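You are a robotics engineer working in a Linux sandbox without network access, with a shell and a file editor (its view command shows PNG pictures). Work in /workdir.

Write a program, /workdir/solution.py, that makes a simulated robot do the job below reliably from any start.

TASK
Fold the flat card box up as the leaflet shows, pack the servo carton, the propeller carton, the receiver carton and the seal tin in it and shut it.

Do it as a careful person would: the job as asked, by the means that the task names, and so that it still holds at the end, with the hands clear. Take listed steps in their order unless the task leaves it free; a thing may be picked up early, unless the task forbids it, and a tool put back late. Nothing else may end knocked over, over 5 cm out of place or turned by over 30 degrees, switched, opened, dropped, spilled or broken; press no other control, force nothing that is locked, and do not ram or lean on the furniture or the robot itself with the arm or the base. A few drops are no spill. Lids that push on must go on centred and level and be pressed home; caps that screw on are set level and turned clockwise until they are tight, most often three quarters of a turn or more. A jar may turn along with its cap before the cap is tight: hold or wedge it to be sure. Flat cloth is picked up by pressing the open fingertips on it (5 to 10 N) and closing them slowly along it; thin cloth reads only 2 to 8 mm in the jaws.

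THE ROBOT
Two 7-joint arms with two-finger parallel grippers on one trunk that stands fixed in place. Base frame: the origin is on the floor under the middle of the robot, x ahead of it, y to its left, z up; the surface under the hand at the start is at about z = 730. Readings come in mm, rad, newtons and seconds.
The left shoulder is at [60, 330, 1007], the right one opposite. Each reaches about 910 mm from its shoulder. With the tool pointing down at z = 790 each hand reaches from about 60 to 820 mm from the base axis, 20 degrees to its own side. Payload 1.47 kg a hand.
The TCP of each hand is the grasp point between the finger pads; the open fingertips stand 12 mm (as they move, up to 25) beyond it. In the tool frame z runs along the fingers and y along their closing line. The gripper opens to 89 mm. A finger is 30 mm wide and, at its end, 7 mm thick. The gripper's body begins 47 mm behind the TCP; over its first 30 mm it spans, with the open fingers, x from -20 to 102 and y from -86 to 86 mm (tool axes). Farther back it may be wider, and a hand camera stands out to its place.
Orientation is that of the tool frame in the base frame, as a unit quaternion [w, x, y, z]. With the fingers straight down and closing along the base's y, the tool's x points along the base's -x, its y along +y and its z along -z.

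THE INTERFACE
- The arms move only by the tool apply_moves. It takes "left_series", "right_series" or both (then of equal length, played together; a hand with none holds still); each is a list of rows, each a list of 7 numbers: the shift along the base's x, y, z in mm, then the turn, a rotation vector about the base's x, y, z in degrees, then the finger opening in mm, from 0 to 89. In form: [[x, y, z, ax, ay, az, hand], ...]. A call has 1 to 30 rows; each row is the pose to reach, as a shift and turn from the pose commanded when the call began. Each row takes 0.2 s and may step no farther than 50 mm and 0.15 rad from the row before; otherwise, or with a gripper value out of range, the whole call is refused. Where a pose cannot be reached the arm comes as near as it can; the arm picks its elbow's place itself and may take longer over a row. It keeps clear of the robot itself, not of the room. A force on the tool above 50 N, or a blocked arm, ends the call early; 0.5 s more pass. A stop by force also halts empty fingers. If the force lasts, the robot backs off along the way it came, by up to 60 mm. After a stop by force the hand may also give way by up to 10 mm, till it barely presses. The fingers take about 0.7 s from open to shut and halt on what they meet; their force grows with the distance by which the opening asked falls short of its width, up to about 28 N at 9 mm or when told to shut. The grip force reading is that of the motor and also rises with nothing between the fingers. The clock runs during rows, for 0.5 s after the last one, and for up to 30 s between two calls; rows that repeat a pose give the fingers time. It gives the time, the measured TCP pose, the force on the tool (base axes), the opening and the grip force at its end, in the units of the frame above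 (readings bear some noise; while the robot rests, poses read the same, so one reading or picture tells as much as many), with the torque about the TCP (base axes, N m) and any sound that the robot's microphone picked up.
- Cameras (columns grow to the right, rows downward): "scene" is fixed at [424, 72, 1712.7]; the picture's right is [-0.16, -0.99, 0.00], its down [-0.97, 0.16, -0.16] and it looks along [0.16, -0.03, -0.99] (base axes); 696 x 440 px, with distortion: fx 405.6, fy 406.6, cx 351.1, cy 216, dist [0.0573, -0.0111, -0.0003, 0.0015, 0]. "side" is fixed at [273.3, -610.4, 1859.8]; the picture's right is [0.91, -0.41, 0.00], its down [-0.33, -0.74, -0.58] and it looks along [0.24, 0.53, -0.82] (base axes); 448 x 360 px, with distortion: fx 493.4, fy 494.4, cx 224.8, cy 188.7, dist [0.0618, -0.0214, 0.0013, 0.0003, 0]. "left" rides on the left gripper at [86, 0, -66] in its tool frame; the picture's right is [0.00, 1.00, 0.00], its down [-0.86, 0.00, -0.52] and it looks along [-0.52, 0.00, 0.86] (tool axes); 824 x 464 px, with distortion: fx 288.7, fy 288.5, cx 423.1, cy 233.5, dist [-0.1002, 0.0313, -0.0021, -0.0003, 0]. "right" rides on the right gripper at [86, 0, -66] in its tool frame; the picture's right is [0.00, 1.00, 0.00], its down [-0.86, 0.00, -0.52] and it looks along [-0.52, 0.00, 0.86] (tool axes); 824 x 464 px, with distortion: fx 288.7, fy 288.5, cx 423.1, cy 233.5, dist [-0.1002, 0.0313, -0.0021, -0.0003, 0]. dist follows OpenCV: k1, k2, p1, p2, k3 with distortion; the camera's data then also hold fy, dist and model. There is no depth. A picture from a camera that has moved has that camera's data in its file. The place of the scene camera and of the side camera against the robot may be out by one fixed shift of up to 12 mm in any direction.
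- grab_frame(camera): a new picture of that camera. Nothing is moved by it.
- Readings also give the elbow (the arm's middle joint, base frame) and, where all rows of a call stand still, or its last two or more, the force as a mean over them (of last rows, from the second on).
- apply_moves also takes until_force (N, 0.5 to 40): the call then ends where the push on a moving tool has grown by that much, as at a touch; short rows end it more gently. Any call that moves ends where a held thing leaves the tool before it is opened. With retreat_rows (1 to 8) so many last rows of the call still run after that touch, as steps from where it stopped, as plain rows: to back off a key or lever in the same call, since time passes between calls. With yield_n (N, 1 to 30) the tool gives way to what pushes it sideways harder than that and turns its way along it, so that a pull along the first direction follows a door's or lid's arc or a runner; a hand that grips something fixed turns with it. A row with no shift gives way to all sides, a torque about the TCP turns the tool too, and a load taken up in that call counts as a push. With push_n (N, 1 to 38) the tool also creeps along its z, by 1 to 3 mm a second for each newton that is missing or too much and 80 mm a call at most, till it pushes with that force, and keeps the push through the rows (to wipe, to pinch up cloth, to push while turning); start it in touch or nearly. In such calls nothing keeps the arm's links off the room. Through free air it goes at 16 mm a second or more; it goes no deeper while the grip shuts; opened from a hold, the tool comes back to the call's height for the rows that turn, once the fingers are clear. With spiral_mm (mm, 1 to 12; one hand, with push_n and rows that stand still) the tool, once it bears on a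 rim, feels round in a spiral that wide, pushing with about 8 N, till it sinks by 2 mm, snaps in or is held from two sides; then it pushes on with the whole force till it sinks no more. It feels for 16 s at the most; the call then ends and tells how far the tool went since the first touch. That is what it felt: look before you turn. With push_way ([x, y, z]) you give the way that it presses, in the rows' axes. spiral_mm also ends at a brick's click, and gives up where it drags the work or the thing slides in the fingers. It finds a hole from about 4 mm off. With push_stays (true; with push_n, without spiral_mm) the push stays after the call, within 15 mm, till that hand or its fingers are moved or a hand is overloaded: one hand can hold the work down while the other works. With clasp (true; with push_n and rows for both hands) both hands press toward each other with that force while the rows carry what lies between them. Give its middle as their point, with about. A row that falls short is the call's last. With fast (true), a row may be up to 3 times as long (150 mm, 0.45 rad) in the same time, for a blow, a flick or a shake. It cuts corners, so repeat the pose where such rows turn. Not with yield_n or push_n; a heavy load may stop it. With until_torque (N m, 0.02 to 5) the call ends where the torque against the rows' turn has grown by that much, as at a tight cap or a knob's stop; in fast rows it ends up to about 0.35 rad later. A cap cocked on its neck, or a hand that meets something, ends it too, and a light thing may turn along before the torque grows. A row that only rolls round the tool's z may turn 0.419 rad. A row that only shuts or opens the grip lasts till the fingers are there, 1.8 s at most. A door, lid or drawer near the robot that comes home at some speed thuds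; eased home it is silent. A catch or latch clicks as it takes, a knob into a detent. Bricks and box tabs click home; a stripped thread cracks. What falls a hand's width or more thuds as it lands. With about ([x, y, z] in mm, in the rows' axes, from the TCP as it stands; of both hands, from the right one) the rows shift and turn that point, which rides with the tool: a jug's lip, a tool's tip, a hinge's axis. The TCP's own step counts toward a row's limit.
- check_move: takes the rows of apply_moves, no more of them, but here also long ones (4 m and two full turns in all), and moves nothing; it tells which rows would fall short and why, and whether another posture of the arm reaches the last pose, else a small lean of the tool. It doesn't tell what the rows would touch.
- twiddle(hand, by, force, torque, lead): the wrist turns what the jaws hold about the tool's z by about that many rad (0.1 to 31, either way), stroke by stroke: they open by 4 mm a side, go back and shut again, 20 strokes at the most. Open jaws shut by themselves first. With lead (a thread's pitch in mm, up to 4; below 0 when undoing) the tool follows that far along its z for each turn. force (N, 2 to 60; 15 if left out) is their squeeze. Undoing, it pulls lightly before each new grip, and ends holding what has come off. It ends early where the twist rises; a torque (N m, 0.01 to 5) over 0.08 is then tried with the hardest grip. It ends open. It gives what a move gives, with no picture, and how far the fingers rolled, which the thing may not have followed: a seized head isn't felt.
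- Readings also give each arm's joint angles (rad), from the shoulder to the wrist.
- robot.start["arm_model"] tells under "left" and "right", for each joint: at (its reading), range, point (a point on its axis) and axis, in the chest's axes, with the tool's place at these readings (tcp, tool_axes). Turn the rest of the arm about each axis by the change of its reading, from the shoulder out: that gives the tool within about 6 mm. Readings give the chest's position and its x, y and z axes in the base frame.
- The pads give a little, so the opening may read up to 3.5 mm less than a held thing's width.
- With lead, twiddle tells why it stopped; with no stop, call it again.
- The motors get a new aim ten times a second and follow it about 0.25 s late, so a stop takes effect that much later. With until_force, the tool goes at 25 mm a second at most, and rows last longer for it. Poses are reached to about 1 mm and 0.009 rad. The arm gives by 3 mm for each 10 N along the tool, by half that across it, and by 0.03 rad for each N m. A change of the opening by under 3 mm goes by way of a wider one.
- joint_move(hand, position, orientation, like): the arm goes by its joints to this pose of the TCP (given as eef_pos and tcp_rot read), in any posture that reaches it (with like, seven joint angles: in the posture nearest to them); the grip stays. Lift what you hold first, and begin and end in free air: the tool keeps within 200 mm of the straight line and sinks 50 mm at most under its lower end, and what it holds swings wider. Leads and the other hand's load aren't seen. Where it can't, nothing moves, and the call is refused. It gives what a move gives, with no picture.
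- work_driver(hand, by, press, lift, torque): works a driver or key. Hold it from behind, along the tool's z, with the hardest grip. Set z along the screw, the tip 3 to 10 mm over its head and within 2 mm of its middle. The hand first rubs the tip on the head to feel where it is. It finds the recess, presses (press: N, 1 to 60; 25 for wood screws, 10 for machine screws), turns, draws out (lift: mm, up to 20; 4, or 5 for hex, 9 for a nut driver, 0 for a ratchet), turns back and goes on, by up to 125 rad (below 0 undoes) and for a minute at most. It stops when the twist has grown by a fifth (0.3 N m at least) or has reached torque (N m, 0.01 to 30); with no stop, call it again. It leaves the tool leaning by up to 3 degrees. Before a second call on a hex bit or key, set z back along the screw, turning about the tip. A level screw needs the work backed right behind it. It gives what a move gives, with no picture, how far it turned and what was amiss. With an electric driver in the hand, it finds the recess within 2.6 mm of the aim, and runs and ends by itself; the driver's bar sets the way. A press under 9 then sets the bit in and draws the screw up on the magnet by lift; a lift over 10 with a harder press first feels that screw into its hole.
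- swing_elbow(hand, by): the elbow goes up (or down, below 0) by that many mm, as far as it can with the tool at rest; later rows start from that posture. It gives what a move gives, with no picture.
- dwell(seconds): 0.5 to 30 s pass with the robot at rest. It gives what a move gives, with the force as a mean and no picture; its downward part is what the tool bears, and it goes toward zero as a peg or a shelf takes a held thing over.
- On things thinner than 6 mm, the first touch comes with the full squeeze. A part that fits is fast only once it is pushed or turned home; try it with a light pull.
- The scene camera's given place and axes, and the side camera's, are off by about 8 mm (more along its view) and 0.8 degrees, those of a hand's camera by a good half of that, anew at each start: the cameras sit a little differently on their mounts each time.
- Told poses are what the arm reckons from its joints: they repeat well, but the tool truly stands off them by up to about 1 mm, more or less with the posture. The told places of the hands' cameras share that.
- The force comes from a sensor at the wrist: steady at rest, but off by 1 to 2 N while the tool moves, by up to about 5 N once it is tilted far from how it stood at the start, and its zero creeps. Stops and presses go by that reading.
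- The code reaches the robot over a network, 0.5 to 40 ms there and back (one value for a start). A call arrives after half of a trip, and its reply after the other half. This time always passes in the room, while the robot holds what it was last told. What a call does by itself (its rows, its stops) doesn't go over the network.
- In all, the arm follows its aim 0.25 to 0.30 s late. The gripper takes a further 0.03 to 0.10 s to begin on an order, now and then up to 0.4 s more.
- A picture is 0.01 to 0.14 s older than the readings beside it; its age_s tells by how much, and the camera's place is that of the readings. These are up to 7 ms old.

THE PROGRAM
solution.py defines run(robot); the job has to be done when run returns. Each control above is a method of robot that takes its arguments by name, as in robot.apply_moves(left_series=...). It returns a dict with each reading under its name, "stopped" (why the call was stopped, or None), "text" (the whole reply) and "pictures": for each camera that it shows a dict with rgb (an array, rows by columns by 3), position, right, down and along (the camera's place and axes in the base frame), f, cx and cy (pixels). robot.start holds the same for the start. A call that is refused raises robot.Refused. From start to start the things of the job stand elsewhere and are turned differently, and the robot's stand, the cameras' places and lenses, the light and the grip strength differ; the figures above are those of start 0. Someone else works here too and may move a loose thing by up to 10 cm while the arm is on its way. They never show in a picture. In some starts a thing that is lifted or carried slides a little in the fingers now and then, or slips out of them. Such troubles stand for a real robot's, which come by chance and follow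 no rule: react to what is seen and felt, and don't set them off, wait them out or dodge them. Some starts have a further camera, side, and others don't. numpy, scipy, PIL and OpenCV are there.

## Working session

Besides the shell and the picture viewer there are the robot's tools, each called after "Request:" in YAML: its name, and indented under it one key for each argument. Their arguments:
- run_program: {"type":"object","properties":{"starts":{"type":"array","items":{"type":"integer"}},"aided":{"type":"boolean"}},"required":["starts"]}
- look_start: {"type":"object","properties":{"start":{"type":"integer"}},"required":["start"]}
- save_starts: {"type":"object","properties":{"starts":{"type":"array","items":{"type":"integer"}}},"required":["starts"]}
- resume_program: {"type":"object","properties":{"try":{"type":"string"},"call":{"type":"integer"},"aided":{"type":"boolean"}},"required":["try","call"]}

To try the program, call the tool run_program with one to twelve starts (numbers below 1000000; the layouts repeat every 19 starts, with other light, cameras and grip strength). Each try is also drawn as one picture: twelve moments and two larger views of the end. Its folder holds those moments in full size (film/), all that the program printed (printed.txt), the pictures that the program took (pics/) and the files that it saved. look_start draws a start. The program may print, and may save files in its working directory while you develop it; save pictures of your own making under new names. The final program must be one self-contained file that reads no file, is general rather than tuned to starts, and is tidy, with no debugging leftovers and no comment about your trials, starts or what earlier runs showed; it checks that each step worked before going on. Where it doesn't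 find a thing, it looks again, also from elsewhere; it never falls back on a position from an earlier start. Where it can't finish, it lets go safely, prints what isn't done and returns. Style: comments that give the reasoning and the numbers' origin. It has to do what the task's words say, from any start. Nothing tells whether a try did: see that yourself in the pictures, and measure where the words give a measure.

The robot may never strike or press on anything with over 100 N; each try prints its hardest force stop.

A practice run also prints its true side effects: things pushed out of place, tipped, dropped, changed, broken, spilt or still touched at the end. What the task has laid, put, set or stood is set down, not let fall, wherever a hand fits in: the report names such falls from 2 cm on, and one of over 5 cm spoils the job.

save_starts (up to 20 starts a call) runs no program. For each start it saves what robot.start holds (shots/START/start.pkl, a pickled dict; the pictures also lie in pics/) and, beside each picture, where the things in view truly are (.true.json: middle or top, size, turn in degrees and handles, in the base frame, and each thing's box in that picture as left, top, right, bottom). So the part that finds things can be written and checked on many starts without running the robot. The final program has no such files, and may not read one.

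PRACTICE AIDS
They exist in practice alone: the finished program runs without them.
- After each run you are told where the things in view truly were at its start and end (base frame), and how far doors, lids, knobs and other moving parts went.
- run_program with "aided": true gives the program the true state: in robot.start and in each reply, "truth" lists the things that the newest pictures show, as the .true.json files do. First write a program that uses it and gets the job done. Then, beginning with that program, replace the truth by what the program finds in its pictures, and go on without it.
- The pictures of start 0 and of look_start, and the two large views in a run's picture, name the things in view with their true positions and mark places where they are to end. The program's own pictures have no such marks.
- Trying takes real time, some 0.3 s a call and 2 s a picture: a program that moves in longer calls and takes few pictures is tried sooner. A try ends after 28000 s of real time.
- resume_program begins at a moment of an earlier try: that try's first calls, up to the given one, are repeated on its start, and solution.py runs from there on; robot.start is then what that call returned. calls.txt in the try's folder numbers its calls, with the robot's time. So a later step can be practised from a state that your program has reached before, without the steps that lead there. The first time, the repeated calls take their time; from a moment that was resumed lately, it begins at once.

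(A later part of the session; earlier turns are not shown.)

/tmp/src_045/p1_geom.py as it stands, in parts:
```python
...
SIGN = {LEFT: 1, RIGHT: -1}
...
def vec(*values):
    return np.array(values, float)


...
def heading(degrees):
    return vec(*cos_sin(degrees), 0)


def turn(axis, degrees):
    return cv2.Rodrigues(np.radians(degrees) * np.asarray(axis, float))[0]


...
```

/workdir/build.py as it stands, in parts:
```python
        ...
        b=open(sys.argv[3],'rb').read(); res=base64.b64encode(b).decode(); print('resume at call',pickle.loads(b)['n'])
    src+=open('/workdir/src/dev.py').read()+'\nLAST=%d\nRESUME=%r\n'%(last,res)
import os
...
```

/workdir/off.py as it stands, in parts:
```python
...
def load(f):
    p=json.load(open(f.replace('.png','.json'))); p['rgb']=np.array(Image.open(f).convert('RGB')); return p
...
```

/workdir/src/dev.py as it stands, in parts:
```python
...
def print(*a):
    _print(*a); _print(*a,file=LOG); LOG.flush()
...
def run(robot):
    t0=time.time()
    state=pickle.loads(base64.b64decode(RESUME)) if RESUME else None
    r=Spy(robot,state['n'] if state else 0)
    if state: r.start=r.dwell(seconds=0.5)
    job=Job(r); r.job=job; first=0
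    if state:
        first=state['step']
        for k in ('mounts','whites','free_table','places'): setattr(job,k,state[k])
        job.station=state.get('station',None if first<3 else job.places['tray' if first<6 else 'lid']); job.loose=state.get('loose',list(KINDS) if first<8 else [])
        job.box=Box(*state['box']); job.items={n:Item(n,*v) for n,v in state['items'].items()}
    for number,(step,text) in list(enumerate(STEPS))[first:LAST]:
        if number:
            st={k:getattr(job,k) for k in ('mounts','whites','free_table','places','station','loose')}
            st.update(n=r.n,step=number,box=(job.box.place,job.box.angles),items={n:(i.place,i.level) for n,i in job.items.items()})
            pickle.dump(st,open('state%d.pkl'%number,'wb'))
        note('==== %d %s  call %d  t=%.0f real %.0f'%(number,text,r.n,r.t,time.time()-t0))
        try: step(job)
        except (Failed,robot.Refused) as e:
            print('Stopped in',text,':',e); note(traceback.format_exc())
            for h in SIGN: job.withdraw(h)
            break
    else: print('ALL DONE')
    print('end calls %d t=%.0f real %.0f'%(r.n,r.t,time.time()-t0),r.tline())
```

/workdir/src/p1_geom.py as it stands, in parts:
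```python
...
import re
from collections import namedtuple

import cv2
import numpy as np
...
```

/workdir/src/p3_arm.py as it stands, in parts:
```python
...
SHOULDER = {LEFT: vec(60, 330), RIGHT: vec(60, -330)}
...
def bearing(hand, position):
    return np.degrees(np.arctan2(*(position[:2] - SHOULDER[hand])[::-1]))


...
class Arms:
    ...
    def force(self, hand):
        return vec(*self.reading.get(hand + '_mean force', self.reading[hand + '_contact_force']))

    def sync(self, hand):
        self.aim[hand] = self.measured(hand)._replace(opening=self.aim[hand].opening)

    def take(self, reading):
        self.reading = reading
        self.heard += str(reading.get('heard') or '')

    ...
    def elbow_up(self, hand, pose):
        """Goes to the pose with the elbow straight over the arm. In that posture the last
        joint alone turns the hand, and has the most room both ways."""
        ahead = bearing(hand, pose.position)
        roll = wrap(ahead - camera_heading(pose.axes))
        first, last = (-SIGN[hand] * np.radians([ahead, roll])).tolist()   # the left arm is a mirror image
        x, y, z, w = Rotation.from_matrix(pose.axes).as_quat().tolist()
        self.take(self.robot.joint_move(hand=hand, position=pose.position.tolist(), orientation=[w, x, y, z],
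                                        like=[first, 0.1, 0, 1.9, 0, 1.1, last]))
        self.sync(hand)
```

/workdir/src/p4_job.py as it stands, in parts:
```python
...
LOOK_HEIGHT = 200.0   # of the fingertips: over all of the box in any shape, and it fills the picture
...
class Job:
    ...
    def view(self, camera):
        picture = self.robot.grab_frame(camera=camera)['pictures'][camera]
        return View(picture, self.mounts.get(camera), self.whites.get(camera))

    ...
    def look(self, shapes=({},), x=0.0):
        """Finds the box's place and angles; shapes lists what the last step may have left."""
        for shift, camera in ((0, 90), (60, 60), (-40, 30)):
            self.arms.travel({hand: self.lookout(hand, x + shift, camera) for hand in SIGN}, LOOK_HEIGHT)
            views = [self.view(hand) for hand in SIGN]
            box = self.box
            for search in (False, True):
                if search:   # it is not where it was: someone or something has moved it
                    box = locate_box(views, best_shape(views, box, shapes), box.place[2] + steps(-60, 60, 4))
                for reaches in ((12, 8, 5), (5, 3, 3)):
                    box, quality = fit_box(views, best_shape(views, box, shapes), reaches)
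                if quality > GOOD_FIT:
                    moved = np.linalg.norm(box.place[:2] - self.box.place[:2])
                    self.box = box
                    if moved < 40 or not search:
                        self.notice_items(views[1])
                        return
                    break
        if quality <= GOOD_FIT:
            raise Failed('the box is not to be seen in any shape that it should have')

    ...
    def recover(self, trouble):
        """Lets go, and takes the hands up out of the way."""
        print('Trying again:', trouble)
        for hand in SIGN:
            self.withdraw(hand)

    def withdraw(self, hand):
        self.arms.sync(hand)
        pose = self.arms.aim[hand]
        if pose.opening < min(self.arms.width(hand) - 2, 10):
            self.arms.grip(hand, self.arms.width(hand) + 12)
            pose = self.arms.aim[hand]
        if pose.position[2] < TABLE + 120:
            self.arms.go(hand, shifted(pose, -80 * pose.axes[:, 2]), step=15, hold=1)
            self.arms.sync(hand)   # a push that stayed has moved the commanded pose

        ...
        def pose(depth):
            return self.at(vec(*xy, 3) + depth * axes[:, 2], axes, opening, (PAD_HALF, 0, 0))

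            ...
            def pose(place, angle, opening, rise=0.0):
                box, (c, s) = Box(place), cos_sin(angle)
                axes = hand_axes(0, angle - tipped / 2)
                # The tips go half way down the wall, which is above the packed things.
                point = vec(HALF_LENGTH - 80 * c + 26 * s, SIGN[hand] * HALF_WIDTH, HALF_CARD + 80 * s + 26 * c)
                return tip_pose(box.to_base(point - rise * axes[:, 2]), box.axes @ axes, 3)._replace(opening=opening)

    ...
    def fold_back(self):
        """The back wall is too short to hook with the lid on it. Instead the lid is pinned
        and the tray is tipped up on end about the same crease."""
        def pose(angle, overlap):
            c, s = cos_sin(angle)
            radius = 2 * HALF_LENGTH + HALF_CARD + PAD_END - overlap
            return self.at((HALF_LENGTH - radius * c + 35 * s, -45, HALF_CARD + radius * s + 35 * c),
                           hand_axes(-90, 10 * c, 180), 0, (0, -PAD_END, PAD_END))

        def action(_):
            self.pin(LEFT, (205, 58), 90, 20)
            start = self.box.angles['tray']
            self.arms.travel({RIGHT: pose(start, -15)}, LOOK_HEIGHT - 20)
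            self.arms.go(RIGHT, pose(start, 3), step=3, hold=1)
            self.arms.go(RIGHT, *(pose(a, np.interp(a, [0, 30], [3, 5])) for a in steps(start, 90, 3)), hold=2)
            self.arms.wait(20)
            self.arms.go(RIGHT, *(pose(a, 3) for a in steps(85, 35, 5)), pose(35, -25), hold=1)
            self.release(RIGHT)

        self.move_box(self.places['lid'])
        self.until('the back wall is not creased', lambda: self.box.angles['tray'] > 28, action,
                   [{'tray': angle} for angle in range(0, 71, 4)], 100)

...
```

```bash
cd /workdir; cat > /tmp/c3.py <<'EOF'
exec(open('/workdir/off.py').read())
from scipy.optimize import least_squares
st=pickle.load(open('/workdir/shots/0/start.pkl','rb'))
M=st['arm_model']['left']; print({k:(v if k!='joints' else '') for k,v in M.items()} if isinstance(M,dict) else M)
J=M['joints']; print([j['range'] for j in J])
def fk(q):
    R=np.eye(3); t=np.zeros(3)
    for j,a in zip(J,q):
        r=turn(j['axis'],np.degrees(a-j['at'])); p=vec(*j['point'])
        t=t+R@(p-r@p); R=R@r
    return R@vec(*M['tcp'])+t,R
q0=vec(-1.19,-0.51,1.11,2.31,0.5,1.12,1.21); p0,R0=fk(q0)
def res(q):
    p,R=fk(q); return np.r_[p-p0,100*Rotation.from_matrix(R@R0.T).as_rotvec(),30*q[2]]
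q1=least_squares(res,[0,0,0,2.3,0,1.1,1.6]).x; print(q1)
for s in np.linspace(0,1,6): print(fk(q0+s*(q1-q0))[0]-p0)
EOF
python3 /tmp/c3.py
```

```text
{'at': [1.66627, -0.44523, -1.23901, 2.07851, -0.44611, 1.24843, -2.53055], 'range': [[-3.05433, 3.05433], [-2.02458, 2.05949], [-3.05433, 3.05433], [-0.05236, 3.15905], [-3.05433, 3.05433], [-1.65806, 3.10669], [-3.05433, 3.05433]], 'point': [[60.0, 330.0, 0.0], [60.0, 330.0, 0.0], [72.0, 455.6, 264.4], [120.0, 435.5, 271.8], [423.6, 264.2, 229.9], [423.6, 264.2, 229.9], [486.1, 220.8, 132.9]], 'axis': [[0.0, 0.0, -1.0], [0.9955, -0.0953, 0.0], [-0.041, -0.4288, -0.9025], [0.4055, 0.8184, -0.4073], [-0.778, 0.5429, 0.3162], [0.5728, 0.8197, 0.0023], [-0.0018, -0.0015, 1.0]], 'slides': [False, False, False, False, False, False, False], 'tcp': [486.4, 221.1, -16.9], 'tool_axes': [[-1.0, -0.001, -0.0018], [-0.001, 1.0, 0.0015], [0.0018, 0.0015, -1.0]]}Traceback (most recent call last):
  File "/tmp/c3.py", line 5, in <module>
    J=M['joints']; print([j['range'] for j in J])
      ~^^^^^^^^^^
KeyError: 'joints'
```

```bash
cd /workdir; sed -i "s/^M=.*/M=st['arm_model']['left']/; s/^J=M.*/J=[dict(at=a,point=p,axis=x) for a,p,x in zip(M['at'],M['point'],M['axis'])]/" /tmp/c3.py; python3 /tmp/c3.py
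```

```text
[ 0.04 -0.21  0.    2.34 -0.01  1.01  1.62]
[0. 0. 0.]
[-0.24 -4.46 25.81]
[-0.95 -5.31 37.39]
[-0.95 -4.1  35.34]
[-0.39 -2.2  21.76]
[-0.  0.  0.]
```

```bash
cd /workdir; python3 - <<'EOF'
s=open('src/p3_arm.py').read()
s=s.replace('''        self.take(self.robot.joint_move(hand=hand, position=pose.position.tolist(), orientation=[w, x, y, z],
                                        like=[first, 0.1, 0, 1.9, 0, 1.1, last]))
        self.sync(hand)
''','''        with suppress(self.robot.Refused):   # then nothing has moved, and rows will do
            self.take(self.robot.joint_move(hand=hand, position=pose.position.tolist(), orientation=[w, x, y, z],
                                            like=[first, 0.1, 0, 1.9, 0, 1.1, last]))
        self.sync(hand)

    def right_elbows(self):
        """Leaning a hand makes its elbow drift sideways, into the other arm's room. With the
        hands upright in free air, this puts back an elbow that is over 40 mm off."""
        for hand in SIGN:
            across = heading(bearing(hand, self.aim[hand].position) + 90)[:2]
            if abs(across @ (vec(*self.reading[hand + '_elbow'][:2]) - SHOULDER[hand])) > 40:
                self.elbow_up(hand, self.aim[hand])
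''').replace('right_elbows','centre_elbows')
open('src/p3_arm.py','w').write(s)
s=open('src/p1_geom.py').read()
s=s.replace("from collections import namedtuple\n","from collections import namedtuple\nfrom contextlib import suppress\n")
open('src/p1_geom.py','w').write(s)
s=open('src/p4_job.py').read()
s=s.replace('''camera) for hand in SIGN}, LOOK_HEIGHT)
            views = [self.view(hand) for hand in SIGN]
''','''camera) for hand in SIGN}, LOOK_HEIGHT)
            self.arms.centre_elbows()
            views = [self.view(hand) for hand in SIGN]
''')
s=s.replace('''        """Lets go, and takes the hands up out of the way."""
        print('Trying again:', trouble)
        for hand in SIGN:
            self.withdraw(hand)
''','''        print('Trying again:', trouble)
        self.let_go(str(trouble))

    def let_go(self, trouble):
        """Takes both hands up out of the way; the one that pins the box goes last."""
        for hand in sorted(SIGN, key=lambda h: self.arms.force(h)[2]):
            try:
                if 'would meet' in trouble:
                    self.arms.take(self.robot.swing_elbow(hand=hand, by=300))
                self.withdraw(hand)
            except (Failed, self.robot.Refused):
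                print(f'The {hand} hand could not be drawn back.')
''')
s=s.replace('''            for hand in SIGN:
                try:
                    job.withdraw(hand)
                except (Failed, robot.Refused):
                    print(f'The {hand} hand could not be taken clear.')
            return
''','''            job.let_go(str(trouble))
            return
''')
s=s.replace("""                   [{'tray': angle} for angle in range(0, 71, 4)], 100)""","""                   [{'tray': angle * up, 'back wall': angle * (1 - up)} for angle in range(0, 71, 4) for up in (1, 0)], 100)""")
open('src/p4_job.py','w').write(s)
s=open('src/dev.py').read()
s=s.replace("            for h in SIGN: job.withdraw(h)\n","            job.let_go(str(e))\n")
open('src/dev.py','w').write(s)
EOF
python3 build.py dev; for s in 26 27 29 31 33 35 37 25 36; do python3 lg.py 046_start$s/ 0 4 -s | grep -E "SHORT|Trying|HEARD|#####|loose|STOP" | cut -c1-150; done; python3 lg.py 046_start25/ 4 4 | cut -c1-170 | tail -32
```

```text
##### 046_start26
 #184 424s seat_tabs:1212 L[-74.2 54.9 55.] w0 F[-4.5 0.1 15.4] || WT=81 IW=99 HEARD click, click
##### 046_start27
 #171 404s seat_tabs:1212 L[-74.6 55.5 55.5] w0 F[-3.3 -0.4 14.4] || WT=81 IW=100 HEARD click, click
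##### 046_start29
 #161 390s seat_tabs:1212 L[-75.2 55.4 54.8] w0 F[-2.9 0.9 15.6] || WT=81 IW=99 HEARD click, click
##### 046_start31
 #169 401s seat_tabs:1212 L[-69.5 55.4 55.4] w0 F[-2.8 -1.6 15.5] || (463,163,-1) WT=81 IW=100 HEARD click, click
##### 046_start33
 #171 397s seat_tabs:1212 L[-72.8 54.9 54.2] w0 F[-3.4 -1.7 14.8] || WT=85 IW=96 HEARD click, click
##### 046_start35
 #181 418s seat_tabs:1212 L[-72.4 55.2 54.3] w0 F[-3.6 1.4 15.1] || (463,89,-1) WT=83 IW=97 HEARD click, click
##### 046_start37
 #161 387s seat_tabs:1212 L[-76.2 55.2 55.5] w0 F[-2.6 -1.6 14.5] || (460,221,0) WT=82 IW=98 HEARD click, click
##### 046_start25
 #169 402s seat_tabs:1212 L[-71. 54.9 55.2] w0 F[-4.4 -0.9 24.4] || WT=80 IW=101 HEARD click, click
##### 046_start36
 #186 425s seat_tabs:1212 L[-74.2 54.7 54.8] w0 F[-4. 1. 15.2] || WT=82 IW=98 HEARD click, click
 #145 349s curl_front:1142 R[-194. 14.5 -1.7] w45 F[-5. -1.1 1.6]
 #146 350s curl_front:1146 R[-193.6 14.7 -1.6] w45 F[-5.3 -1.3 1.6] || (464,165,0)
 #147 353s curl_front:1147 R[-188.9 14.7 24.7] w45 F[-5.2 -0.8 0.3] || FW=9 WT=7 IW=6
 #148 355s curl_front:1148 R[-188.7 15.9 17.8] w45 F[-3.8 -0.4 1.1] || FW=8
 #149 356s curl_front:1149 R[-188.4 13.4 17.9] w45 F[-8.8 -1.5 2.6] || (466,164,0) FW=7 WT=8 IW=7
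 #150 361s curl_front:1151 R[-138.3 12. 73.2] w45 F[-2.3 0. 2.9] || FW=40 WT=28 IW=14
 #151 364s curl_front:1151 R[-103. 11.3 76.4] w45 F[-1.1 0.1 2.] || FW=75 WT=18 IW=5
 #152 367s curl_front:1152 R[-213.9 13.2 82.] w45 F[1.1 -0.3 0.8] || FW=35 WT=11 IW=1
 #153 368s raise_front:1161 R[-214.6 13.5 100.5] w45 F[0.7 -0.2 1.]
 #154 372s raise_front:1161 R[-220.4 -25. 109.7] w45 F[0.1 0.1 0.1]
check_place #155 q0.82 [463.8 161.3 -0.3] err [-2.2 -2.7 -0.3]
 #156 374s raise_front:1171 R[-220.2 -24.9 29.8] w45 F[0.1 0. 0.3]
 #157 379s raise_front:1172 R[-104.7 -25. 77.1] w45 F[-1.7 0.9 1.1] || FW=80 WT=18 IW=5
 #158 381s raise_front:1172 R[-62.9 -24.8 63.1] w46 F[-2.2 -0.8 4.4] || FW=93 LFE=106 RFE=103 WT=37 IW=12
 #159 386s roll_front:1186 R[-56.5 -23.7 40.5] w39 F[-8.1 -17.2 42.5] || LS=86 RS=86 FW=91 LFE=104 RFE=104 WT=29 IW=79
 #160 387s roll_front:1187 R[-64.8 -26.5 15.1] w23 F[1.3 1.7 2.9] || (467,164,0) LS=89 RS=89 FW=88 LFE=89 RFE=89 WT=64 IW=94 STOP stopped in row 3 (right hand): the held 
 #161 388s roll_front:1187 R[-69. -27.4 12.9] w22 F[2.9 -0.8 2.2] || (466,164,0) FW=89 LFE=90 RFE=90 IW=102
 #162 389s roll_front:1190 R[-71.3 -28. 11.6] w9 F[9.4 1.9 0.2] || FW=90 IW=116
 #163 390s seat_tabs:1205 R[-71.4 -27.9 11.6] w9 F[2. 2.2 3.6]
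 #164 392s withdraw:916 L[36.8 2.6 18.2] w70 F[0.5 -0.1 1.4] || (465,164,0) STOP stopped in row 4 (left hand): the held thing left the tool; the commanded pose is now the
 #165 393s withdraw:916 L[58.8 1.5 79.7] w70 F[-0.6 0.1 -0.2] || (466,164,0)
 #166 396s seat_tabs:1208 L[-71.1 60.4 84.5] w0 F[0.2 0.8 -0.1] || WT=63
 #167 398s seat_tabs:1210 L[-71.8 54.5 59.2] w0 F[0.3 1.1 -0.2]
 #168 400s seat_tabs:1212 L[-71.3 54.8 56.3] w0 F[-3.1 -0.1 15.5] || WT=70 IW=110
 #169 402s seat_tabs:1212 L[-71. 54.9 55.2] w0 F[-4.4 -0.9 24.4] || WT=80 IW=101 HEARD click, click
 #170 403s seat_tabs:1215 R[-71.9 -28.2 11.2] w25 F[0.4 0.2 -0.3] || WT=84 IW=95
 #171 404s release:952 R[-72.3 -28.8 85.4] w25 F[0.3 -0.2 0.3] || FW=91
 #172 406s withdraw:916 L[-71.7 111.8 103.4] w0 F[0.1 0.8 0.] || (464,170,-1) FW=89
 #173 407s look:680 L[-71.4 112. 206.8] w0 F[0.3 1. -0.1] R[-71.7 -28.2 199.2] w25 F[0.3 0.1 -0.5]
 #174 411s look:680 L[0.6 150.4 200.1] w89 F[-0.1 0.2 0.] R[-0.4 -150.2 200.3] w89 F[0.3 -0.2 0.1]
look #176 q1.00 [463.8 169. -1.5] err [-0.2 -1. -0.5] FW=88 WT=90 IW=90 LS=89 LFE=90 LBE=87 RS=90 RFE=90 RBE=91
 truth (464,170,-1) t0 LS=89 RS=89 FW=89 LBE=88 LFE=90 RFE=90 RBE=92 WT=84 IW=95
```

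Request:
run_program:
  starts: [45,46,48,50,52,54,56,44,55,38,41,43]

```text
start 45: the program ran to its end; ended at 964 s after 415 calls; force stops 0; side effects: none; picture: runs/048_start45/film.png
truly, at the start (base frame, mm): flat card box middle [498.0, 75.0, 731.0], turned -103.0 degrees; servo carton middle [376.0, -257.0, 740.0], turned -18.0 degrees; flat card box inside top [500.0, 75.0, 733.0], turned -103.0 degrees; propeller carton middle [422.0, -117.0, 739.0], turned -89.0 degrees; receiver carton middle [484.0, -111.0, 739.0], turned -82.0 degrees; seal tin middle [632.0, -196.0, 739.0], turned 23.0 degrees; flat card box left side middle [523.0, 180.0, 731.0], turned to 0.0 degrees (shut 90.0, open 0.0); flat card box left back ear middle [621.0, 157.0, 731.0], turned to 0.0 degrees (shut 90.0, open 0.0); blue test plug middle [487.0, 267.0, 736.0], turned 90.0 degrees; flat card box left front ear middle [423.0, 203.0, 731.0], turned to -0.0 degrees (shut 90.0, open 0.0); flat card box back wall middle [597.0, 52.0, 731.0], turned to -0.0 degrees (shut 90.0, open 0.0); blue test plug middle [487.0, 313.0, 736.0], turned 90.0 degrees; flat card box front wall middle [400.0, 98.0, 731.0], turned to -0.0 degrees (shut 90.0, open 0.0); flat card box wall top middle [374.0, 104.0, 731.0], turned to -0.0 degrees (shut 90.0, open 0.0); blue test lead middle [392.0, 291.0, 733.0]; flat card box left lid wing middle [715.0, 125.0, 731.0], turned to 0.0 degrees (shut 90.0, open 0.0)
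truly, at the end (base frame, mm): flat card box middle [425.0, 73.0, 731.0], turned -90.0 degrees; servo carton middle [399.0, 105.0, 743.0], turned 0.0 degrees; flat card box inside top [427.0, 73.0, 733.0], turned -90.0 degrees; propeller carton middle [458.0, 107.0, 742.0], turned -90.0 degrees; receiver carton middle [400.0, 40.0, 742.0], turned 180.0 degrees; seal tin middle [459.0, 37.0, 742.0], turned 7.0 degrees; flat card box right lid wing middle [429.0, -7.0, 761.0], turned to 88.4 degrees (shut 90.0, open 0.0); flat card box left lid wing middle [429.0, 152.0, 761.0], turned to 93.9 degrees (shut 90.0, open 0.0); flat card box right side middle [425.0, -10.0, 756.0], turned to 90.4 degrees (shut 90.0, open 0.0); flat card box left side middle [425.0, 158.0, 756.0], turned to 89.7 degrees (shut 90.0, open 0.0); blue test plug middle [487.0, 267.0, 736.0], turned 90.0 degrees; flat card box right back ear middle [499.0, 17.0, 755.0], turned to 89.4 degrees (shut 90.0, open 0.0); flat card box left back ear middle [499.0, 131.0, 756.0], turned to 89.4 degrees (shut 90.0, open 0.0); flat card box lid middle [432.0, 73.0, 779.0], turned to 92.6 degrees (shut 90.0, open 0.0); flat card box left front ear middle [352.0, 128.0, 756.0], turned to 89.6 degrees (shut 90.0, open 0.0); flat card box right front ear middle [352.0, 19.0, 755.0], turned to 89.6 degrees (shut 90.0, open 0.0)
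truly, parts that move: flat card box left side turns from 90 (shut) to 0 (open) degrees: 0 at the start, 0 to 148 on the way, 89.7 at the end; flat card box left back ear turns from 90 (shut) to 0 (open) degrees: 0 at the start, -33.8 to 151.3 on the way, 89.4 at the end; flat card box left front ear turns from 90 (shut) to 0 (open) degrees: -0 at the start, -33.9 to 148.9 on the way, 89.6 at the end; flat card box back wall turns from 90 (shut) to 0 (open) degrees: -0 at the start, -0.2 to 90.5 on the way, 87.4 at the end; flat card box front wall turns from 90 (shut) to 0 (open) degrees: -0 at the start, -0 to 90.6 on the way, 89.4 at the end; flat card box wall top turns from 90 (shut) to 0 (open) degrees: -0 at the start, -0 to 98.4 on the way, 85.3 at the end; flat card box left lid wing turns from 90 (shut) to 0 (open) degrees: 0 at the start, 0 to 156.9 on the way, 93.9 at the end; flat card box right side turns from 90 (shut) to 0 (open) degrees: 0 at the start, 0 to 146.7 on the way, 90.4 at the end
ALL DONE
end calls 415 t=964 real 1690

start 46: the program ran to its end; ended at 956 s after 413 calls; force stops 0; side effects: none; picture: runs/048_start46/film.png
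truly, at the start (base frame, mm): flat card box middle [403.0, 139.0, 731.0], turned -106.0 degrees; servo carton middle [345.0, -114.0, 740.0], turned 51.0 degrees; flat card box inside top [405.0, 139.0, 733.0], turned -106.0 degrees; propeller carton middle [428.0, -146.0, 739.0], turned -88.0 degrees; receiver carton middle [274.0, -25.0, 739.0], turned -179.0 degrees; seal tin middle [585.0, -116.0, 739.0], turned 179.0 degrees; flat card box left back ear middle [530.0, 215.0, 731.0], turned to 0.0 degrees (shut 90.0, open 0.0); flat card box left side middle [434.0, 243.0, 731.0], turned to 0.0 degrees (shut 90.0, open 0.0); flat card box back wall middle [500.0, 111.0, 731.0], turned to -0.0 degrees (shut 90.0, open 0.0); flat card box left lid wing middle [622.0, 177.0, 731.0], turned to 0.0 degrees (shut 90.0, open 0.0); blue test plug middle [437.0, 367.0, 736.0], turned 90.0 degrees; flat card box lid middle [592.0, 84.0, 731.0], turned to 0.0 degrees (shut 90.0, open 0.0); flat card box left front ear middle [335.0, 272.0, 731.0], turned to -0.0 degrees (shut 90.0, open 0.0); flat card box front wall middle [307.0, 168.0, 731.0], turned to -0.0 degrees (shut 90.0, open 0.0); flat card box right lid wing middle [567.0, -11.0, 731.0], turned to 0.0 degrees (shut 90.0, open 0.0); blue test plug middle [437.0, 413.0, 736.0], turned 90.0 degrees
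truly, at the end (base frame, mm): flat card box middle [425.0, 109.0, 731.0], turned -90.0 degrees; servo carton middle [398.0, 142.0, 743.0], turned -1.0 degrees; flat card box inside top [426.0, 109.0, 733.0], turned -90.0 degrees; propeller carton middle [458.0, 145.0, 742.0], turned -90.0 degrees; receiver carton middle [398.0, 79.0, 742.0], turned 180.0 degrees; seal tin middle [457.0, 74.0, 742.0], turned 164.0 degrees; flat card box right lid wing middle [428.0, 30.0, 761.0], turned to 90.9 degrees (shut 90.0, open 0.0); flat card box left lid wing middle [429.0, 188.0, 761.0], turned to 92.9 degrees (shut 90.0, open 0.0); flat card box right side middle [424.0, 25.0, 756.0], turned to 89.8 degrees (shut 90.0, open 0.0); flat card box left side middle [425.0, 194.0, 756.0], turned to 89.5 degrees (shut 90.0, open 0.0); flat card box right back ear middle [498.0, 52.0, 756.0], turned to 89.5 degrees (shut 90.0, open 0.0); flat card box lid middle [432.0, 109.0, 779.0], turned to 92.7 degrees (shut 90.0, open 0.0); flat card box right front ear middle [351.0, 55.0, 756.0], turned to 89.6 degrees (shut 90.0, open 0.0); flat card box left back ear middle [498.0, 166.0, 756.0], turned to 89.4 degrees (shut 90.0, open 0.0); flat card box left front ear middle [352.0, 165.0, 756.0], turned to 89.6 degrees (shut 90.0, open 0.0); flat card box wall top middle [351.0, 110.0, 780.0], turned to 85.3 degrees (shut 90.0, open 0.0)
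truly, parts that move: flat card box left back ear turns from 90 (shut) to 0 (open) degrees: 0 at the start, -34.6 to 151.9 on the way, 89.4 at the end; flat card box left side turns from 90 (shut) to 0 (open) degrees: 0 at the start, 0 to 148.1 on the way, 89.5 at the end; flat card box back wall turns from 90 (shut) to 0 (open) degrees: -0 at the start, -0.1 to 90.5 on the way, 87.4 at the end; flat card box left lid wing turns from 90 (shut) to 0 (open) degrees: 0 at the start, 0 to 155.2 on the way, 92.9 at the end; flat card box lid turns from 90 (shut) to 0 (open) degrees: 0 at the start, -0.5 to 92.7 on the way, 92.7 at the end; flat card box left front ear turns from 90 (shut) to 0 (open) degrees: -0 at the start, -34.6 to 150.5 on the way, 89.6 at the end; flat card box front wall turns from 90 (shut) to 0 (open) degrees: -0 at the start, -0 to 90.6 on the way, 89.4 at the end; flat card box right lid wing turns from 90 (shut) to 0 (open) degrees: 0 at the start, 0 to 153.5 on the way, 90.9 at the end
Trying again: the box has moved
ALL DONE
end calls 413 t=956 real 1664

start 48: the program ran to its end; ended at 927 s after 400 calls; force stops 0; side effects: none; picture: runs/048_start48/film.png
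truly, at the start (base frame, mm): flat card box middle [430.0, 57.0, 731.0], turned -62.0 degrees; servo carton middle [368.0, -238.0, 740.0], turned -158.0 degrees; flat card box inside top [431.0, 58.0, 733.0], turned -62.0 degrees; propeller carton middle [278.0, -164.0, 739.0], turned 144.0 degrees; receiver carton middle [562.0, -173.0, 739.0], turned -66.0 degrees; seal tin middle [468.0, -282.0, 739.0], turned 50.0 degrees; flat card box back wall middle [519.0, 105.0, 731.0], turned to 0.0 degrees (shut 90.0, open 0.0); flat card box left back ear middle [467.0, 200.0, 731.0], turned to 0.0 degrees (shut 90.0, open 0.0); flat card box left side middle [379.0, 152.0, 731.0], turned to -0.0 degrees (shut 90.0, open 0.0); flat card box lid middle [603.0, 150.0, 731.0], turned to 0.0 degrees (shut 90.0, open 0.0); flat card box right back ear middle [569.0, 9.0, 731.0], turned to 0.0 degrees (shut 90.0, open 0.0); flat card box right side middle [481.0, -38.0, 731.0], turned to 0.0 degrees (shut 90.0, open 0.0); flat card box left lid wing middle [559.0, 237.0, 731.0], turned to 0.0 degrees (shut 90.0, open 0.0); flat card box front wall middle [341.0, 9.0, 731.0], turned to -0.0 degrees (shut 90.0, open 0.0); flat card box right lid wing middle [652.0, 65.0, 731.0], turned to 0.0 degrees (shut 90.0, open 0.0); flat card box left front ear middle [289.0, 104.0, 731.0], turned to -0.0 degrees (shut 90.0, open 0.0)
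truly, at the end (base frame, mm): flat card box middle [422.0, 58.0, 731.0], turned -90.0 degrees; servo carton middle [395.0, 91.0, 743.0], turned 179.0 degrees; flat card box inside top [424.0, 58.0, 733.0], turned -90.0 degrees; propeller carton middle [454.0, 93.0, 742.0], turned 89.0 degrees; receiver carton middle [396.0, 27.0, 742.0], turned -1.0 degrees; seal tin middle [452.0, 24.0, 742.0], turned 48.0 degrees; flat card box right lid wing middle [426.0, -21.0, 760.0], turned to 91.3 degrees (shut 90.0, open 0.0); flat card box left lid wing middle [427.0, 136.0, 760.0], turned to 93.3 degrees (shut 90.0, open 0.0); flat card box right side middle [422.0, -26.0, 756.0], turned to 89.9 degrees (shut 90.0, open 0.0); flat card box left side middle [423.0, 142.0, 756.0], turned to 89.8 degrees (shut 90.0, open 0.0); flat card box right back ear middle [496.0, 0.0, 755.0], turned to 89.4 degrees (shut 90.0, open 0.0); flat card box left back ear middle [496.0, 114.0, 756.0], turned to 89.4 degrees (shut 90.0, open 0.0); flat card box lid middle [430.0, 58.0, 779.0], turned to 93.3 degrees (shut 90.0, open 0.0); flat card box right front ear middle [349.0, 4.0, 756.0], turned to 89.6 degrees (shut 90.0, open 0.0); flat card box left front ear middle [350.0, 113.0, 756.0], turned to 89.6 degrees (shut 90.0, open 0.0); flat card box wall top middle [349.0, 58.0, 780.0], turned to 83.8 degrees (shut 90.0, open 0.0)
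truly, parts that move: flat card box back wall turns from 90 (shut) to 0 (open) degrees: 0 at the start, -0.2 to 90.5 on the way, 87.4 at the end; flat card box left back ear turns from 90 (shut) to 0 (open) degrees: 0 at the start, -38.4 to 153.8 on the way, 89.4 at the end; flat card box left side turns from 90 (shut) to 0 (open) degrees: -0 at the start, -0 to 149 on the way, 89.8 at the end; flat card box lid turns from 90 (shut) to 0 (open) degrees: 0 at the start, -0.4 to 93.3 on the way, 93.3 at the end; flat card box right back ear turns from 90 (shut) to 0 (open) degrees: 0 at the start, -27.9 to 153.5 on the way, 89.4 at the end; flat card box right side turns from 90 (shut) to 0 (open) degrees: 0 at the start, 0 to 146.5 on the way, 89.9 at the end; flat card box left lid wing turns from 90 (shut) to 0 (open) degrees: 0 at the start, 0 to 155.8 on the way, 93.3 at the end; flat card box front wall turns from 90 (shut) to 0 (open) degrees: -0 at the start, -0 to 90.5 on the way, 89.4 at the end
ALL DONE
end calls 400 t=927 real 1614

start 50: the program ran to its end; ended at 941 s after 402 calls; force stops 0; side effects: none; picture: runs/048_start50/film.png
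truly, at the start (base frame, mm): flat card box middle [389.0, 165.0, 731.0], turned -98.0 degrees; servo carton middle [286.0, -154.0, 740.0], turned -1.0 degrees; flat card box inside top [391.0, 165.0, 733.0], turned -98.0 degrees; propeller carton middle [384.0, -30.0, 739.0], turned 79.0 degrees; receiver carton middle [414.0, -125.0, 739.0], turned -109.0 degrees; seal tin middle [565.0, -91.0, 739.0], turned -49.0 degrees; flat card box back wall middle [489.0, 151.0, 731.0], turned to -0.0 degrees (shut 90.0, open 0.0); flat card box left side middle [404.0, 272.0, 731.0], turned to 0.0 degrees (shut 90.0, open 0.0); flat card box left back ear middle [504.0, 258.0, 731.0], turned to 0.0 degrees (shut 90.0, open 0.0); flat card box front wall middle [289.0, 179.0, 731.0], turned to -0.0 degrees (shut 90.0, open 0.0); flat card box right side middle [374.0, 58.0, 731.0], turned to 0.0 degrees (shut 90.0, open 0.0); flat card box right back ear middle [473.0, 44.0, 731.0], turned to 0.0 degrees (shut 90.0, open 0.0); flat card box left front ear middle [303.0, 286.0, 731.0], turned to -0.0 degrees (shut 90.0, open 0.0); flat card box wall top middle [262.0, 183.0, 731.0], turned to -0.0 degrees (shut 90.0, open 0.0); flat card box lid middle [584.0, 137.0, 731.0], turned to 0.0 degrees (shut 90.0, open 0.0); blue test plug middle [437.0, 367.0, 736.0], turned 90.0 degrees
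truly, at the end (base frame, mm): flat card box middle [424.0, 110.0, 731.0], turned -90.0 degrees; servo carton middle [397.0, 144.0, 743.0], turned 0.0 degrees; flat card box inside top [426.0, 110.0, 733.0], turned -90.0 degrees; propeller carton middle [455.0, 146.0, 742.0], turned 0.0 degrees; receiver carton middle [397.0, 79.0, 742.0], turned 180.0 degrees; seal tin middle [455.0, 76.0, 742.0], turned -76.0 degrees; flat card box right lid wing middle [428.0, 30.0, 761.0], turned to 89.8 degrees (shut 90.0, open 0.0); flat card box left lid wing middle [428.0, 188.0, 761.0], turned to 93.4 degrees (shut 90.0, open 0.0); flat card box right side middle [424.0, 26.0, 756.0], turned to 90.0 degrees (shut 90.0, open 0.0); flat card box left side middle [424.0, 194.0, 756.0], turned to 89.8 degrees (shut 90.0, open 0.0); flat card box right back ear middle [497.0, 53.0, 755.0], turned to 89.4 degrees (shut 90.0, open 0.0); flat card box lid middle [431.0, 110.0, 779.0], turned to 93.0 degrees (shut 90.0, open 0.0); flat card box left back ear middle [497.0, 167.0, 756.0], turned to 89.4 degrees (shut 90.0, open 0.0); flat card box right front ear middle [350.0, 55.0, 756.0], turned to 89.6 degrees (shut 90.0, open 0.0); flat card box left front ear middle [350.0, 165.0, 756.0], turned to 89.6 degrees (shut 90.0, open 0.0); flat card box wall top middle [350.0, 110.0, 780.0], turned to 86.4 degrees (shut 90.0, open 0.0)
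truly, parts that move: flat card box back wall turns from 90 (shut) to 0 (open) degrees: -0 at the start, -0.1 to 90.5 on the way, 87.4 at the end; flat card box left side turns from 90 (shut) to 0 (open) degrees: 0 at the start, 0 to 147.8 on the way, 89.8 at the end; flat card box left back ear turns from 90 (shut) to 0 (open) degrees: 0 at the start, -33.2 to 153.2 on the way, 89.4 at the end; flat card box front wall turns from 90 (shut) to 0 (open) degrees: -0 at the start, -0 to 90.6 on the way, 89.4 at the end; flat card box right side turns from 90 (shut) to 0 (open) degrees: 0 at the start, 0 to 147.1 on the way, 90 at the end; flat card box right back ear turns from 90 (shut) to 0 (open) degrees: 0 at the start, -29.9 to 152.7 on the way, 89.4 at the end; flat card box left front ear turns from 90 (shut) to 0 (open) degrees: -0 at the start, -33.2 to 150.1 on the way, 89.6 at the end; flat card box wall top turns from 90 (shut) to 0 (open) degrees: -0 at the start, -0 to 98.1 on the way, 86.4 at the end
ALL DONE
end calls 402 t=940 real 1640

start 52: the program ran to its end; ended at 938 s after 398 calls; force stops 0; side effects: none; picture: runs/048_start52/film.png
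truly, at the start (base frame, mm): flat card box middle [382.0, 152.0, 731.0], turned -98.0 degrees; servo carton middle [316.0, -38.0, 740.0], turned 87.0 degrees; flat card box inside top [384.0, 152.0, 733.0], turned -98.0 degrees; propeller carton middle [428.0, -104.0, 739.0], turned -6.0 degrees; receiver carton middle [512.0, -73.0, 739.0], turned 86.0 degrees; seal tin middle [714.0, -107.0, 739.0], turned 144.0 degrees; flat card box back wall middle [482.0, 137.0, 731.0], turned to -0.0 degrees (shut 90.0, open 0.0); flat card box left side middle [398.0, 259.0, 731.0], turned to 0.0 degrees (shut 90.0, open 0.0); flat card box left back ear middle [497.0, 244.0, 731.0], turned to 0.0 degrees (shut 90.0, open 0.0); flat card box right side middle [367.0, 45.0, 731.0], turned to 0.0 degrees (shut 90.0, open 0.0); flat card box right back ear middle [466.0, 31.0, 731.0], turned to 0.0 degrees (shut 90.0, open 0.0); flat card box lid middle [577.0, 123.0, 731.0], turned to -0.0 degrees (shut 90.0, open 0.0); flat card box front wall middle [283.0, 167.0, 731.0], turned to -0.0 degrees (shut 90.0, open 0.0); flat card box left lid wing middle [594.0, 220.0, 731.0], turned to 0.0 degrees (shut 90.0, open 0.0); flat card box left front ear middle [297.0, 274.0, 731.0], turned to -0.0 degrees (shut 90.0, open 0.0); flat card box wall top middle [256.0, 171.0, 731.0], turned to -0.0 degrees (shut 90.0, open 0.0)
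truly, at the end (base frame, mm): flat card box middle [423.0, 110.0, 731.0], turned -90.0 degrees; servo carton middle [395.0, 144.0, 743.0], turned 0.0 degrees; flat card box inside top [425.0, 110.0, 733.0], turned -90.0 degrees; propeller carton middle [454.0, 145.0, 742.0], turned -1.0 degrees; receiver carton middle [395.0, 79.0, 742.0], turned 0.0 degrees; seal tin middle [454.0, 75.0, 742.0], turned 131.0 degrees; flat card box right lid wing middle [427.0, 31.0, 761.0], turned to 91.5 degrees (shut 90.0, open 0.0); flat card box left lid wing middle [428.0, 188.0, 761.0], turned to 93.2 degrees (shut 90.0, open 0.0); flat card box right side middle [422.0, 26.0, 756.0], turned to 89.9 degrees (shut 90.0, open 0.0); flat card box left side middle [424.0, 194.0, 756.0], turned to 89.5 degrees (shut 90.0, open 0.0); flat card box right back ear middle [496.0, 52.0, 756.0], turned to 89.4 degrees (shut 90.0, open 0.0); flat card box left back ear middle [497.0, 166.0, 756.0], turned to 89.4 degrees (shut 90.0, open 0.0); flat card box lid middle [430.0, 110.0, 779.0], turned to 93.0 degrees (shut 90.0, open 0.0); flat card box right front ear middle [349.0, 56.0, 756.0], turned to 89.6 degrees (shut 90.0, open 0.0); flat card box left front ear middle [350.0, 165.0, 756.0], turned to 89.6 degrees (shut 90.0, open 0.0); flat card box wall top middle [349.0, 110.0, 780.0], turned to 85.5 degrees (shut 90.0, open 0.0)
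truly, parts that move: flat card box back wall turns from 90 (shut) to 0 (open) degrees: -0 at the start, -0.2 to 90.5 on the way, 87.4 at the end; flat card box left side turns from 90 (shut) to 0 (open) degrees: 0 at the start, 0 to 146.7 on the way, 89.5 at the end; flat card box left back ear turns from 90 (shut) to 0 (open) degrees: 0 at the start, -27.9 to 152.8 on the way, 89.4 at the end; flat card box right side turns from 90 (shut) to 0 (open) degrees: 0 at the start, 0 to 148.3 on the way, 89.9 at the end; flat card box right back ear turns from 90 (shut) to 0 (open) degrees: 0 at the start, -35.5 to 153.3 on the way, 89.4 at the end; flat card box lid turns from 90 (shut) to 0 (open) degrees: -0 at the start, -0.5 to 93 on the way, 93 at the end; flat card box front wall turns from 90 (shut) to 0 (open) degrees: -0 at the start, -0 to 90.6 on the way, 89.4 at the end; flat card box left lid wing turns from 90 (shut) to 0 (open) degrees: 0 at the start, 0 to 155.7 on the way, 93.2 at the end
ALL DONE
end calls 398 t=938 real 1606

start 54: the program ran to its end; ended at 981 s after 425 calls; force stops 0; side effects: none; picture: runs/048_start54/film.png
truly, at the start (base frame, mm): flat card box middle [471.0, 90.0, 731.0], turned -81.0 degrees; servo carton middle [400.0, -110.0, 740.0], turned 85.0 degrees; flat card box inside top [472.0, 91.0, 733.0], turned -81.0 degrees; propeller carton middle [596.0, -180.0, 739.0], turned -98.0 degrees; receiver carton middle [654.0, -53.0, 739.0], turned 15.0 degrees; seal tin middle [537.0, -94.0, 739.0], turned 98.0 degrees; flat card box left side middle [454.0, 197.0, 731.0], turned to 0.0 degrees (shut 90.0, open 0.0); flat card box back wall middle [570.0, 106.0, 731.0], turned to -0.0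 degrees (shut 90.0, open 0.0); flat card box left back ear middle [553.0, 212.0, 731.0], turned to 0.0 degrees (shut 90.0, open 0.0); flat card box front wall middle [371.0, 75.0, 731.0], turned to -0.0 degrees (shut 90.0, open 0.0); flat card box left front ear middle [353.0, 181.0, 731.0], turned to -0.0 degrees (shut 90.0, open 0.0); flat card box wall top middle [344.0, 71.0, 731.0], turned to -0.0 degrees (shut 90.0, open 0.0); flat card box right side middle [487.0, -17.0, 731.0], turned to 0.0 degrees (shut 90.0, open 0.0); blue test plug middle [487.0, 317.0, 736.0], turned 90.0 degrees; flat card box inner wall middle [317.0, 66.0, 731.0], turned to 0.0 degrees (shut 90.0, open 0.0); flat card box right back ear middle [586.0, -1.0, 731.0], turned to 0.0 degrees (shut 90.0, open 0.0)
truly, at the end (base frame, mm): flat card box middle [424.0, 90.0, 731.0], turned -90.0 degrees; servo carton middle [397.0, 122.0, 743.0], turned 0.0 degrees; flat card box inside top [426.0, 90.0, 733.0], turned -90.0 degrees; propeller carton middle [455.0, 126.0, 742.0], turned -90.0 degrees; receiver carton middle [396.0, 57.0, 742.0], turned -1.0 degrees; seal tin middle [455.0, 55.0, 742.0], turned 58.0 degrees; flat card box right lid wing middle [428.0, 10.0, 760.0], turned to 88.6 degrees (shut 90.0, open 0.0); flat card box left lid wing middle [428.0, 169.0, 761.0], turned to 94.2 degrees (shut 90.0, open 0.0); flat card box right side middle [424.0, 6.0, 756.0], turned to 89.9 degrees (shut 90.0, open 0.0); flat card box left side middle [424.0, 175.0, 756.0], turned to 89.7 degrees (shut 90.0, open 0.0); flat card box right back ear middle [498.0, 33.0, 756.0], turned to 89.4 degrees (shut 90.0, open 0.0); flat card box left back ear middle [498.0, 147.0, 756.0],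 turned to 89.4 degrees (shut 90.0, open 0.0); flat card box lid middle [431.0, 90.0, 779.0], turned to 93.1 degrees (shut 90.0, open 0.0); flat card box right front ear middle [351.0, 36.0, 756.0], turned to 89.6 degrees (shut 90.0, open 0.0); flat card box left front ear middle [351.0, 145.0, 756.0], turned to 89.6 degrees (shut 90.0, open 0.0); blue test plug middle [487.0, 317.0, 736.0], turned 90.0 degrees
truly, parts that move: flat card box left side turns from 90 (shut) to 0 (open) degrees: 0 at the start, 0 to 146.8 on the way, 89.7 at the end; flat card box back wall turns from 90 (shut) to 0 (open) degrees: -0 at the start, -0.2 to 90.5 on the way, 87.4 at the end; flat card box left back ear turns from 90 (shut) to 0 (open) degrees: 0 at the start, -28.3 to 151.5 on the way, 89.4 at the end; flat card box front wall turns from 90 (shut) to 0 (open) degrees: -0 at the start, -0 to 90.5 on the way, 89.4 at the end; flat card box left front ear turns from 90 (shut) to 0 (open) degrees: -0 at the start, -28.4 to 149.4 on the way, 89.6 at the end; flat card box wall top turns from 90 (shut) to 0 (open) degrees: -0 at the start, -0 to 98.1 on the way, 84.5 at the end; flat card box right side turns from 90 (shut) to 0 (open) degrees: 0 at the start, 0 to 146.6 on the way, 89.9 at the end; flat card box inner wall turns from 90 (shut) to 0 (open) degrees: 0 at the start, 0 to 109.6 on the way, 94.6 at the end
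Trying again: the fingers came down on something at the receiver carton
ALL DONE
end calls 425 t=981 real 1715

start 56: the program ran to its end; ended at 990 s after 429 calls; force stops 0; side effects: none; picture: runs/048_start56/film.png
truly, at the start (base frame, mm): flat card box middle [362.0, 238.0, 731.0], turned -86.0 degrees; servo carton middle [274.0, -16.0, 740.0], turned 115.0 degrees; flat card box inside top [364.0, 238.0, 733.0], turned -86.0 degrees; propeller carton middle [397.0, 0.0, 739.0], turned 10.0 degrees; receiver carton middle [648.0, 21.0, 739.0], turned -3.0 degrees; seal tin middle [518.0, -8.0, 739.0], turned -132.0 degrees; flat card box left back ear middle [455.0, 353.0, 731.0], turned to 0.0 degrees (shut 90.0, open 0.0); blue test plug middle [437.0, 467.0, 736.0], turned 90.0 degrees; flat card box left side middle [355.0, 346.0, 731.0], turned to 0.0 degrees (shut 90.0, open 0.0); flat card box left lid wing middle [555.0, 349.0, 731.0], turned to 0.0 degrees (shut 90.0, open 0.0); blue test plug middle [437.0, 513.0, 736.0], turned 90.0 degrees; flat card box right back ear middle [469.0, 137.0, 731.0], turned to 0.0 degrees (shut 90.0, open 0.0); flat card box back wall middle [463.0, 245.0, 731.0], turned to -0.0 degrees (shut 90.0, open 0.0); blue test lead middle [342.0, 491.0, 733.0]; flat card box right side middle [369.0, 130.0, 731.0], turned to 0.0 degrees (shut 90.0, open 0.0); yellow test plug middle [437.0, 562.0, 736.0], turned 90.0 degrees
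truly, at the end (base frame, mm): flat card box middle [424.0, 108.0, 731.0], turned -91.0 degrees; servo carton middle [399.0, 141.0, 743.0], turned 179.0 degrees; flat card box inside top [425.0, 108.0, 733.0], turned -91.0 degrees; propeller carton middle [456.0, 143.0, 742.0], turned -1.0 degrees; receiver carton middle [396.0, 77.0, 742.0], turned -1.0 degrees; seal tin middle [456.0, 73.0, 742.0], turned -169.0 degrees; flat card box right lid wing middle [427.0, 28.0, 761.0], turned to 88.3 degrees (shut 90.0, open 0.0); flat card box left lid wing middle [429.0, 187.0, 761.0], turned to 92.8 degrees (shut 90.0, open 0.0); flat card box left side middle [425.0, 193.0, 756.0], turned to 89.7 degrees (shut 90.0, open 0.0); flat card box right side middle [423.0, 25.0, 756.0], turned to 90.4 degrees (shut 90.0, open 0.0); flat card box right back ear middle [496.0, 51.0, 755.0], turned to 89.6 degrees (shut 90.0, open 0.0); flat card box left back ear middle [498.0, 165.0, 756.0], turned to 89.4 degrees (shut 90.0, open 0.0); flat card box lid middle [431.0, 108.0, 779.0], turned to 93.0 degrees (shut 90.0, open 0.0); flat card box left front ear middle [351.0, 164.0, 756.0], turned to 89.6 degrees (shut 90.0, open 0.0); flat card box right front ear middle [350.0, 55.0, 755.0], turned to 89.6 degrees (shut 90.0, open 0.0); flat card box wall top middle [350.0, 109.0, 780.0], turned to 84.7 degrees (shut 90.0, open 0.0)
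truly, parts that move: flat card box left back ear turns from 90 (shut) to 0 (open) degrees: 0 at the start, -29.1 to 153 on the way, 89.4 at the end; flat card box left side turns from 90 (shut) to 0 (open) degrees: 0 at the start, 0 to 147 on the way, 89.7 at the end; flat card box left lid wing turns from 90 (shut) to 0 (open) degrees: 0 at the start, 0 to 155.5 on the way, 92.8 at the end; flat card box right back ear turns from 90 (shut) to 0 (open) degrees: 0 at the start, -34.3 to 155.2 on the way, 89.6 at the end; flat card box back wall turns from 90 (shut) to 0 (open) degrees: -0 at the start, -0.2 to 90.5 on the way, 87.4 at the end; flat card box right side turns from 90 (shut) to 0 (open) degrees: 0 at the start, 0 to 148.1 on the way, 90.4 at the end; flat card box left front ear turns from 90 (shut) to 0 (open) degrees: -0 at the start, -29.2 to 147.8 on the way, 89.6 at the end; flat card box front wall turns from 90 (shut) to 0 (open) degrees: -0 at the start, -0 to 90.5 on the way, 89.4 at the end
Trying again: stopped in row 11 (right hand): the held thing left the tool; the commanded pose is now the measured one
ALL DONE
end calls 429 t=990 real 1695

start 44: the program ran to its end; ended at 981 s after 407 calls; force stops 0; side effects: none; picture: runs/048_start44/film.png
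truly, at the start (base frame, mm): flat card box middle [447.0, 163.0, 731.0], turned -96.0 degrees; servo carton middle [294.0, -159.0, 740.0], turned 65.0 degrees; flat card box inside top [449.0, 163.0, 733.0], turned -96.0 degrees; propeller carton middle [355.0, -16.0, 739.0], turned -174.0 degrees; receiver carton middle [474.0, -173.0, 739.0], turned 169.0 degrees; seal tin middle [563.0, -130.0, 739.0], turned 88.0 degrees; flat card box left side middle [459.0, 271.0, 731.0], turned to 0.0 degrees (shut 90.0, open 0.0); flat card box back wall middle [547.0, 152.0, 731.0], turned to -0.0 degrees (shut 90.0, open 0.0); flat card box left back ear middle [559.0, 259.0, 731.0], turned to 0.0 degrees (shut 90.0, open 0.0); flat card box front wall middle [347.0, 175.0, 731.0], turned to -0.0 degrees (shut 90.0, open 0.0); flat card box left front ear middle [357.0, 282.0, 731.0], turned to -0.0 degrees (shut 90.0, open 0.0); flat card box right side middle [435.0, 56.0, 731.0], turned to 0.0 degrees (shut 90.0, open 0.0); flat card box lid middle [642.0, 141.0, 731.0], turned to 0.0 degrees (shut 90.0, open 0.0); blue test plug middle [437.0, 367.0, 736.0], turned 90.0 degrees; flat card box left lid wing middle [656.0, 238.0, 731.0], turned to 0.0 degrees (shut 90.0, open 0.0); flat card box right back ear middle [534.0, 45.0, 731.0], turned to 0.0 degrees (shut 90.0, open 0.0)
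truly, at the end (base frame, mm): flat card box middle [424.0, 110.0, 731.0], turned -90.0 degrees; servo carton middle [398.0, 141.0, 743.0], turned 1.0 degrees; flat card box inside top [426.0, 110.0, 733.0], turned -90.0 degrees; propeller carton middle [456.0, 144.0, 742.0], turned 179.0 degrees; receiver carton middle [398.0, 78.0, 742.0], turned 180.0 degrees; seal tin middle [457.0, 73.0, 742.0], turned 63.0 degrees; flat card box left lid wing middle [429.0, 186.0, 761.0], turned to 99.5 degrees (shut 90.0, open 0.0); flat card box right lid wing middle [428.0, 29.0, 760.0], turned to 88.0 degrees (shut 90.0, open 0.0); flat card box left side middle [425.0, 194.0, 756.0], turned to 89.9 degrees (shut 90.0, open 0.0); flat card box right side middle [424.0, 26.0, 756.0], turned to 90.1 degrees (shut 90.0, open 0.0); flat card box left back ear middle [498.0, 166.0, 755.0], turned to 89.4 degrees (shut 90.0, open 0.0); flat card box lid middle [431.0, 109.0, 779.0], turned to 93.1 degrees (shut 90.0, open 0.0); flat card box left front ear middle [351.0, 164.0, 756.0], turned to 89.6 degrees (shut 90.0, open 0.0); flat card box right back ear middle [498.0, 52.0, 755.0], turned to 89.7 degrees (shut 90.0, open 0.0); flat card box right front ear middle [351.0, 55.0, 755.0], turned to 89.6 degrees (shut 90.0, open 0.0); flat card box wall top middle [351.0, 110.0, 780.0], turned to 86.0 degrees (shut 90.0, open 0.0)
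truly, parts that move: flat card box left side turns from 90 (shut) to 0 (open) degrees: 0 at the start, 0 to 148.7 on the way, 89.9 at the end; flat card box back wall turns from 90 (shut) to 0 (open) degrees: -0 at the start, -0.2 to 90.5 on the way, 87.4 at the end; flat card box left back ear turns from 90 (shut) to 0 (open) degrees: 0 at the start, -37.1 to 150.4 on the way, 89.4 at the end; flat card box front wall turns from 90 (shut) to 0 (open) degrees: -0 at the start, -0 to 90.6 on the way, 89.4 at the end; flat card box left front ear turns from 90 (shut) to 0 (open) degrees: -0 at the start, -37.1 to 149.6 on the way, 89.6 at the end; flat card box right side turns from 90 (shut) to 0 (open) degrees: 0 at the start, 0 to 146.6 on the way, 90.1 at the end; flat card box lid turns from 90 (shut) to 0 (open) degrees: 0 at the start, -0.6 to 93.1 on the way, 93.1 at the end; flat card box left lid wing turns from 90 (shut) to 0 (open) degrees: 0 at the start, 0 to 166 on the way, 99.5 at the end
ALL DONE
end calls 407 t=981 real 1763

start 55: the program ran to its end; ended at 1010 s after 430 calls; force stops 0; side effects: none; picture: runs/048_start55/film.png
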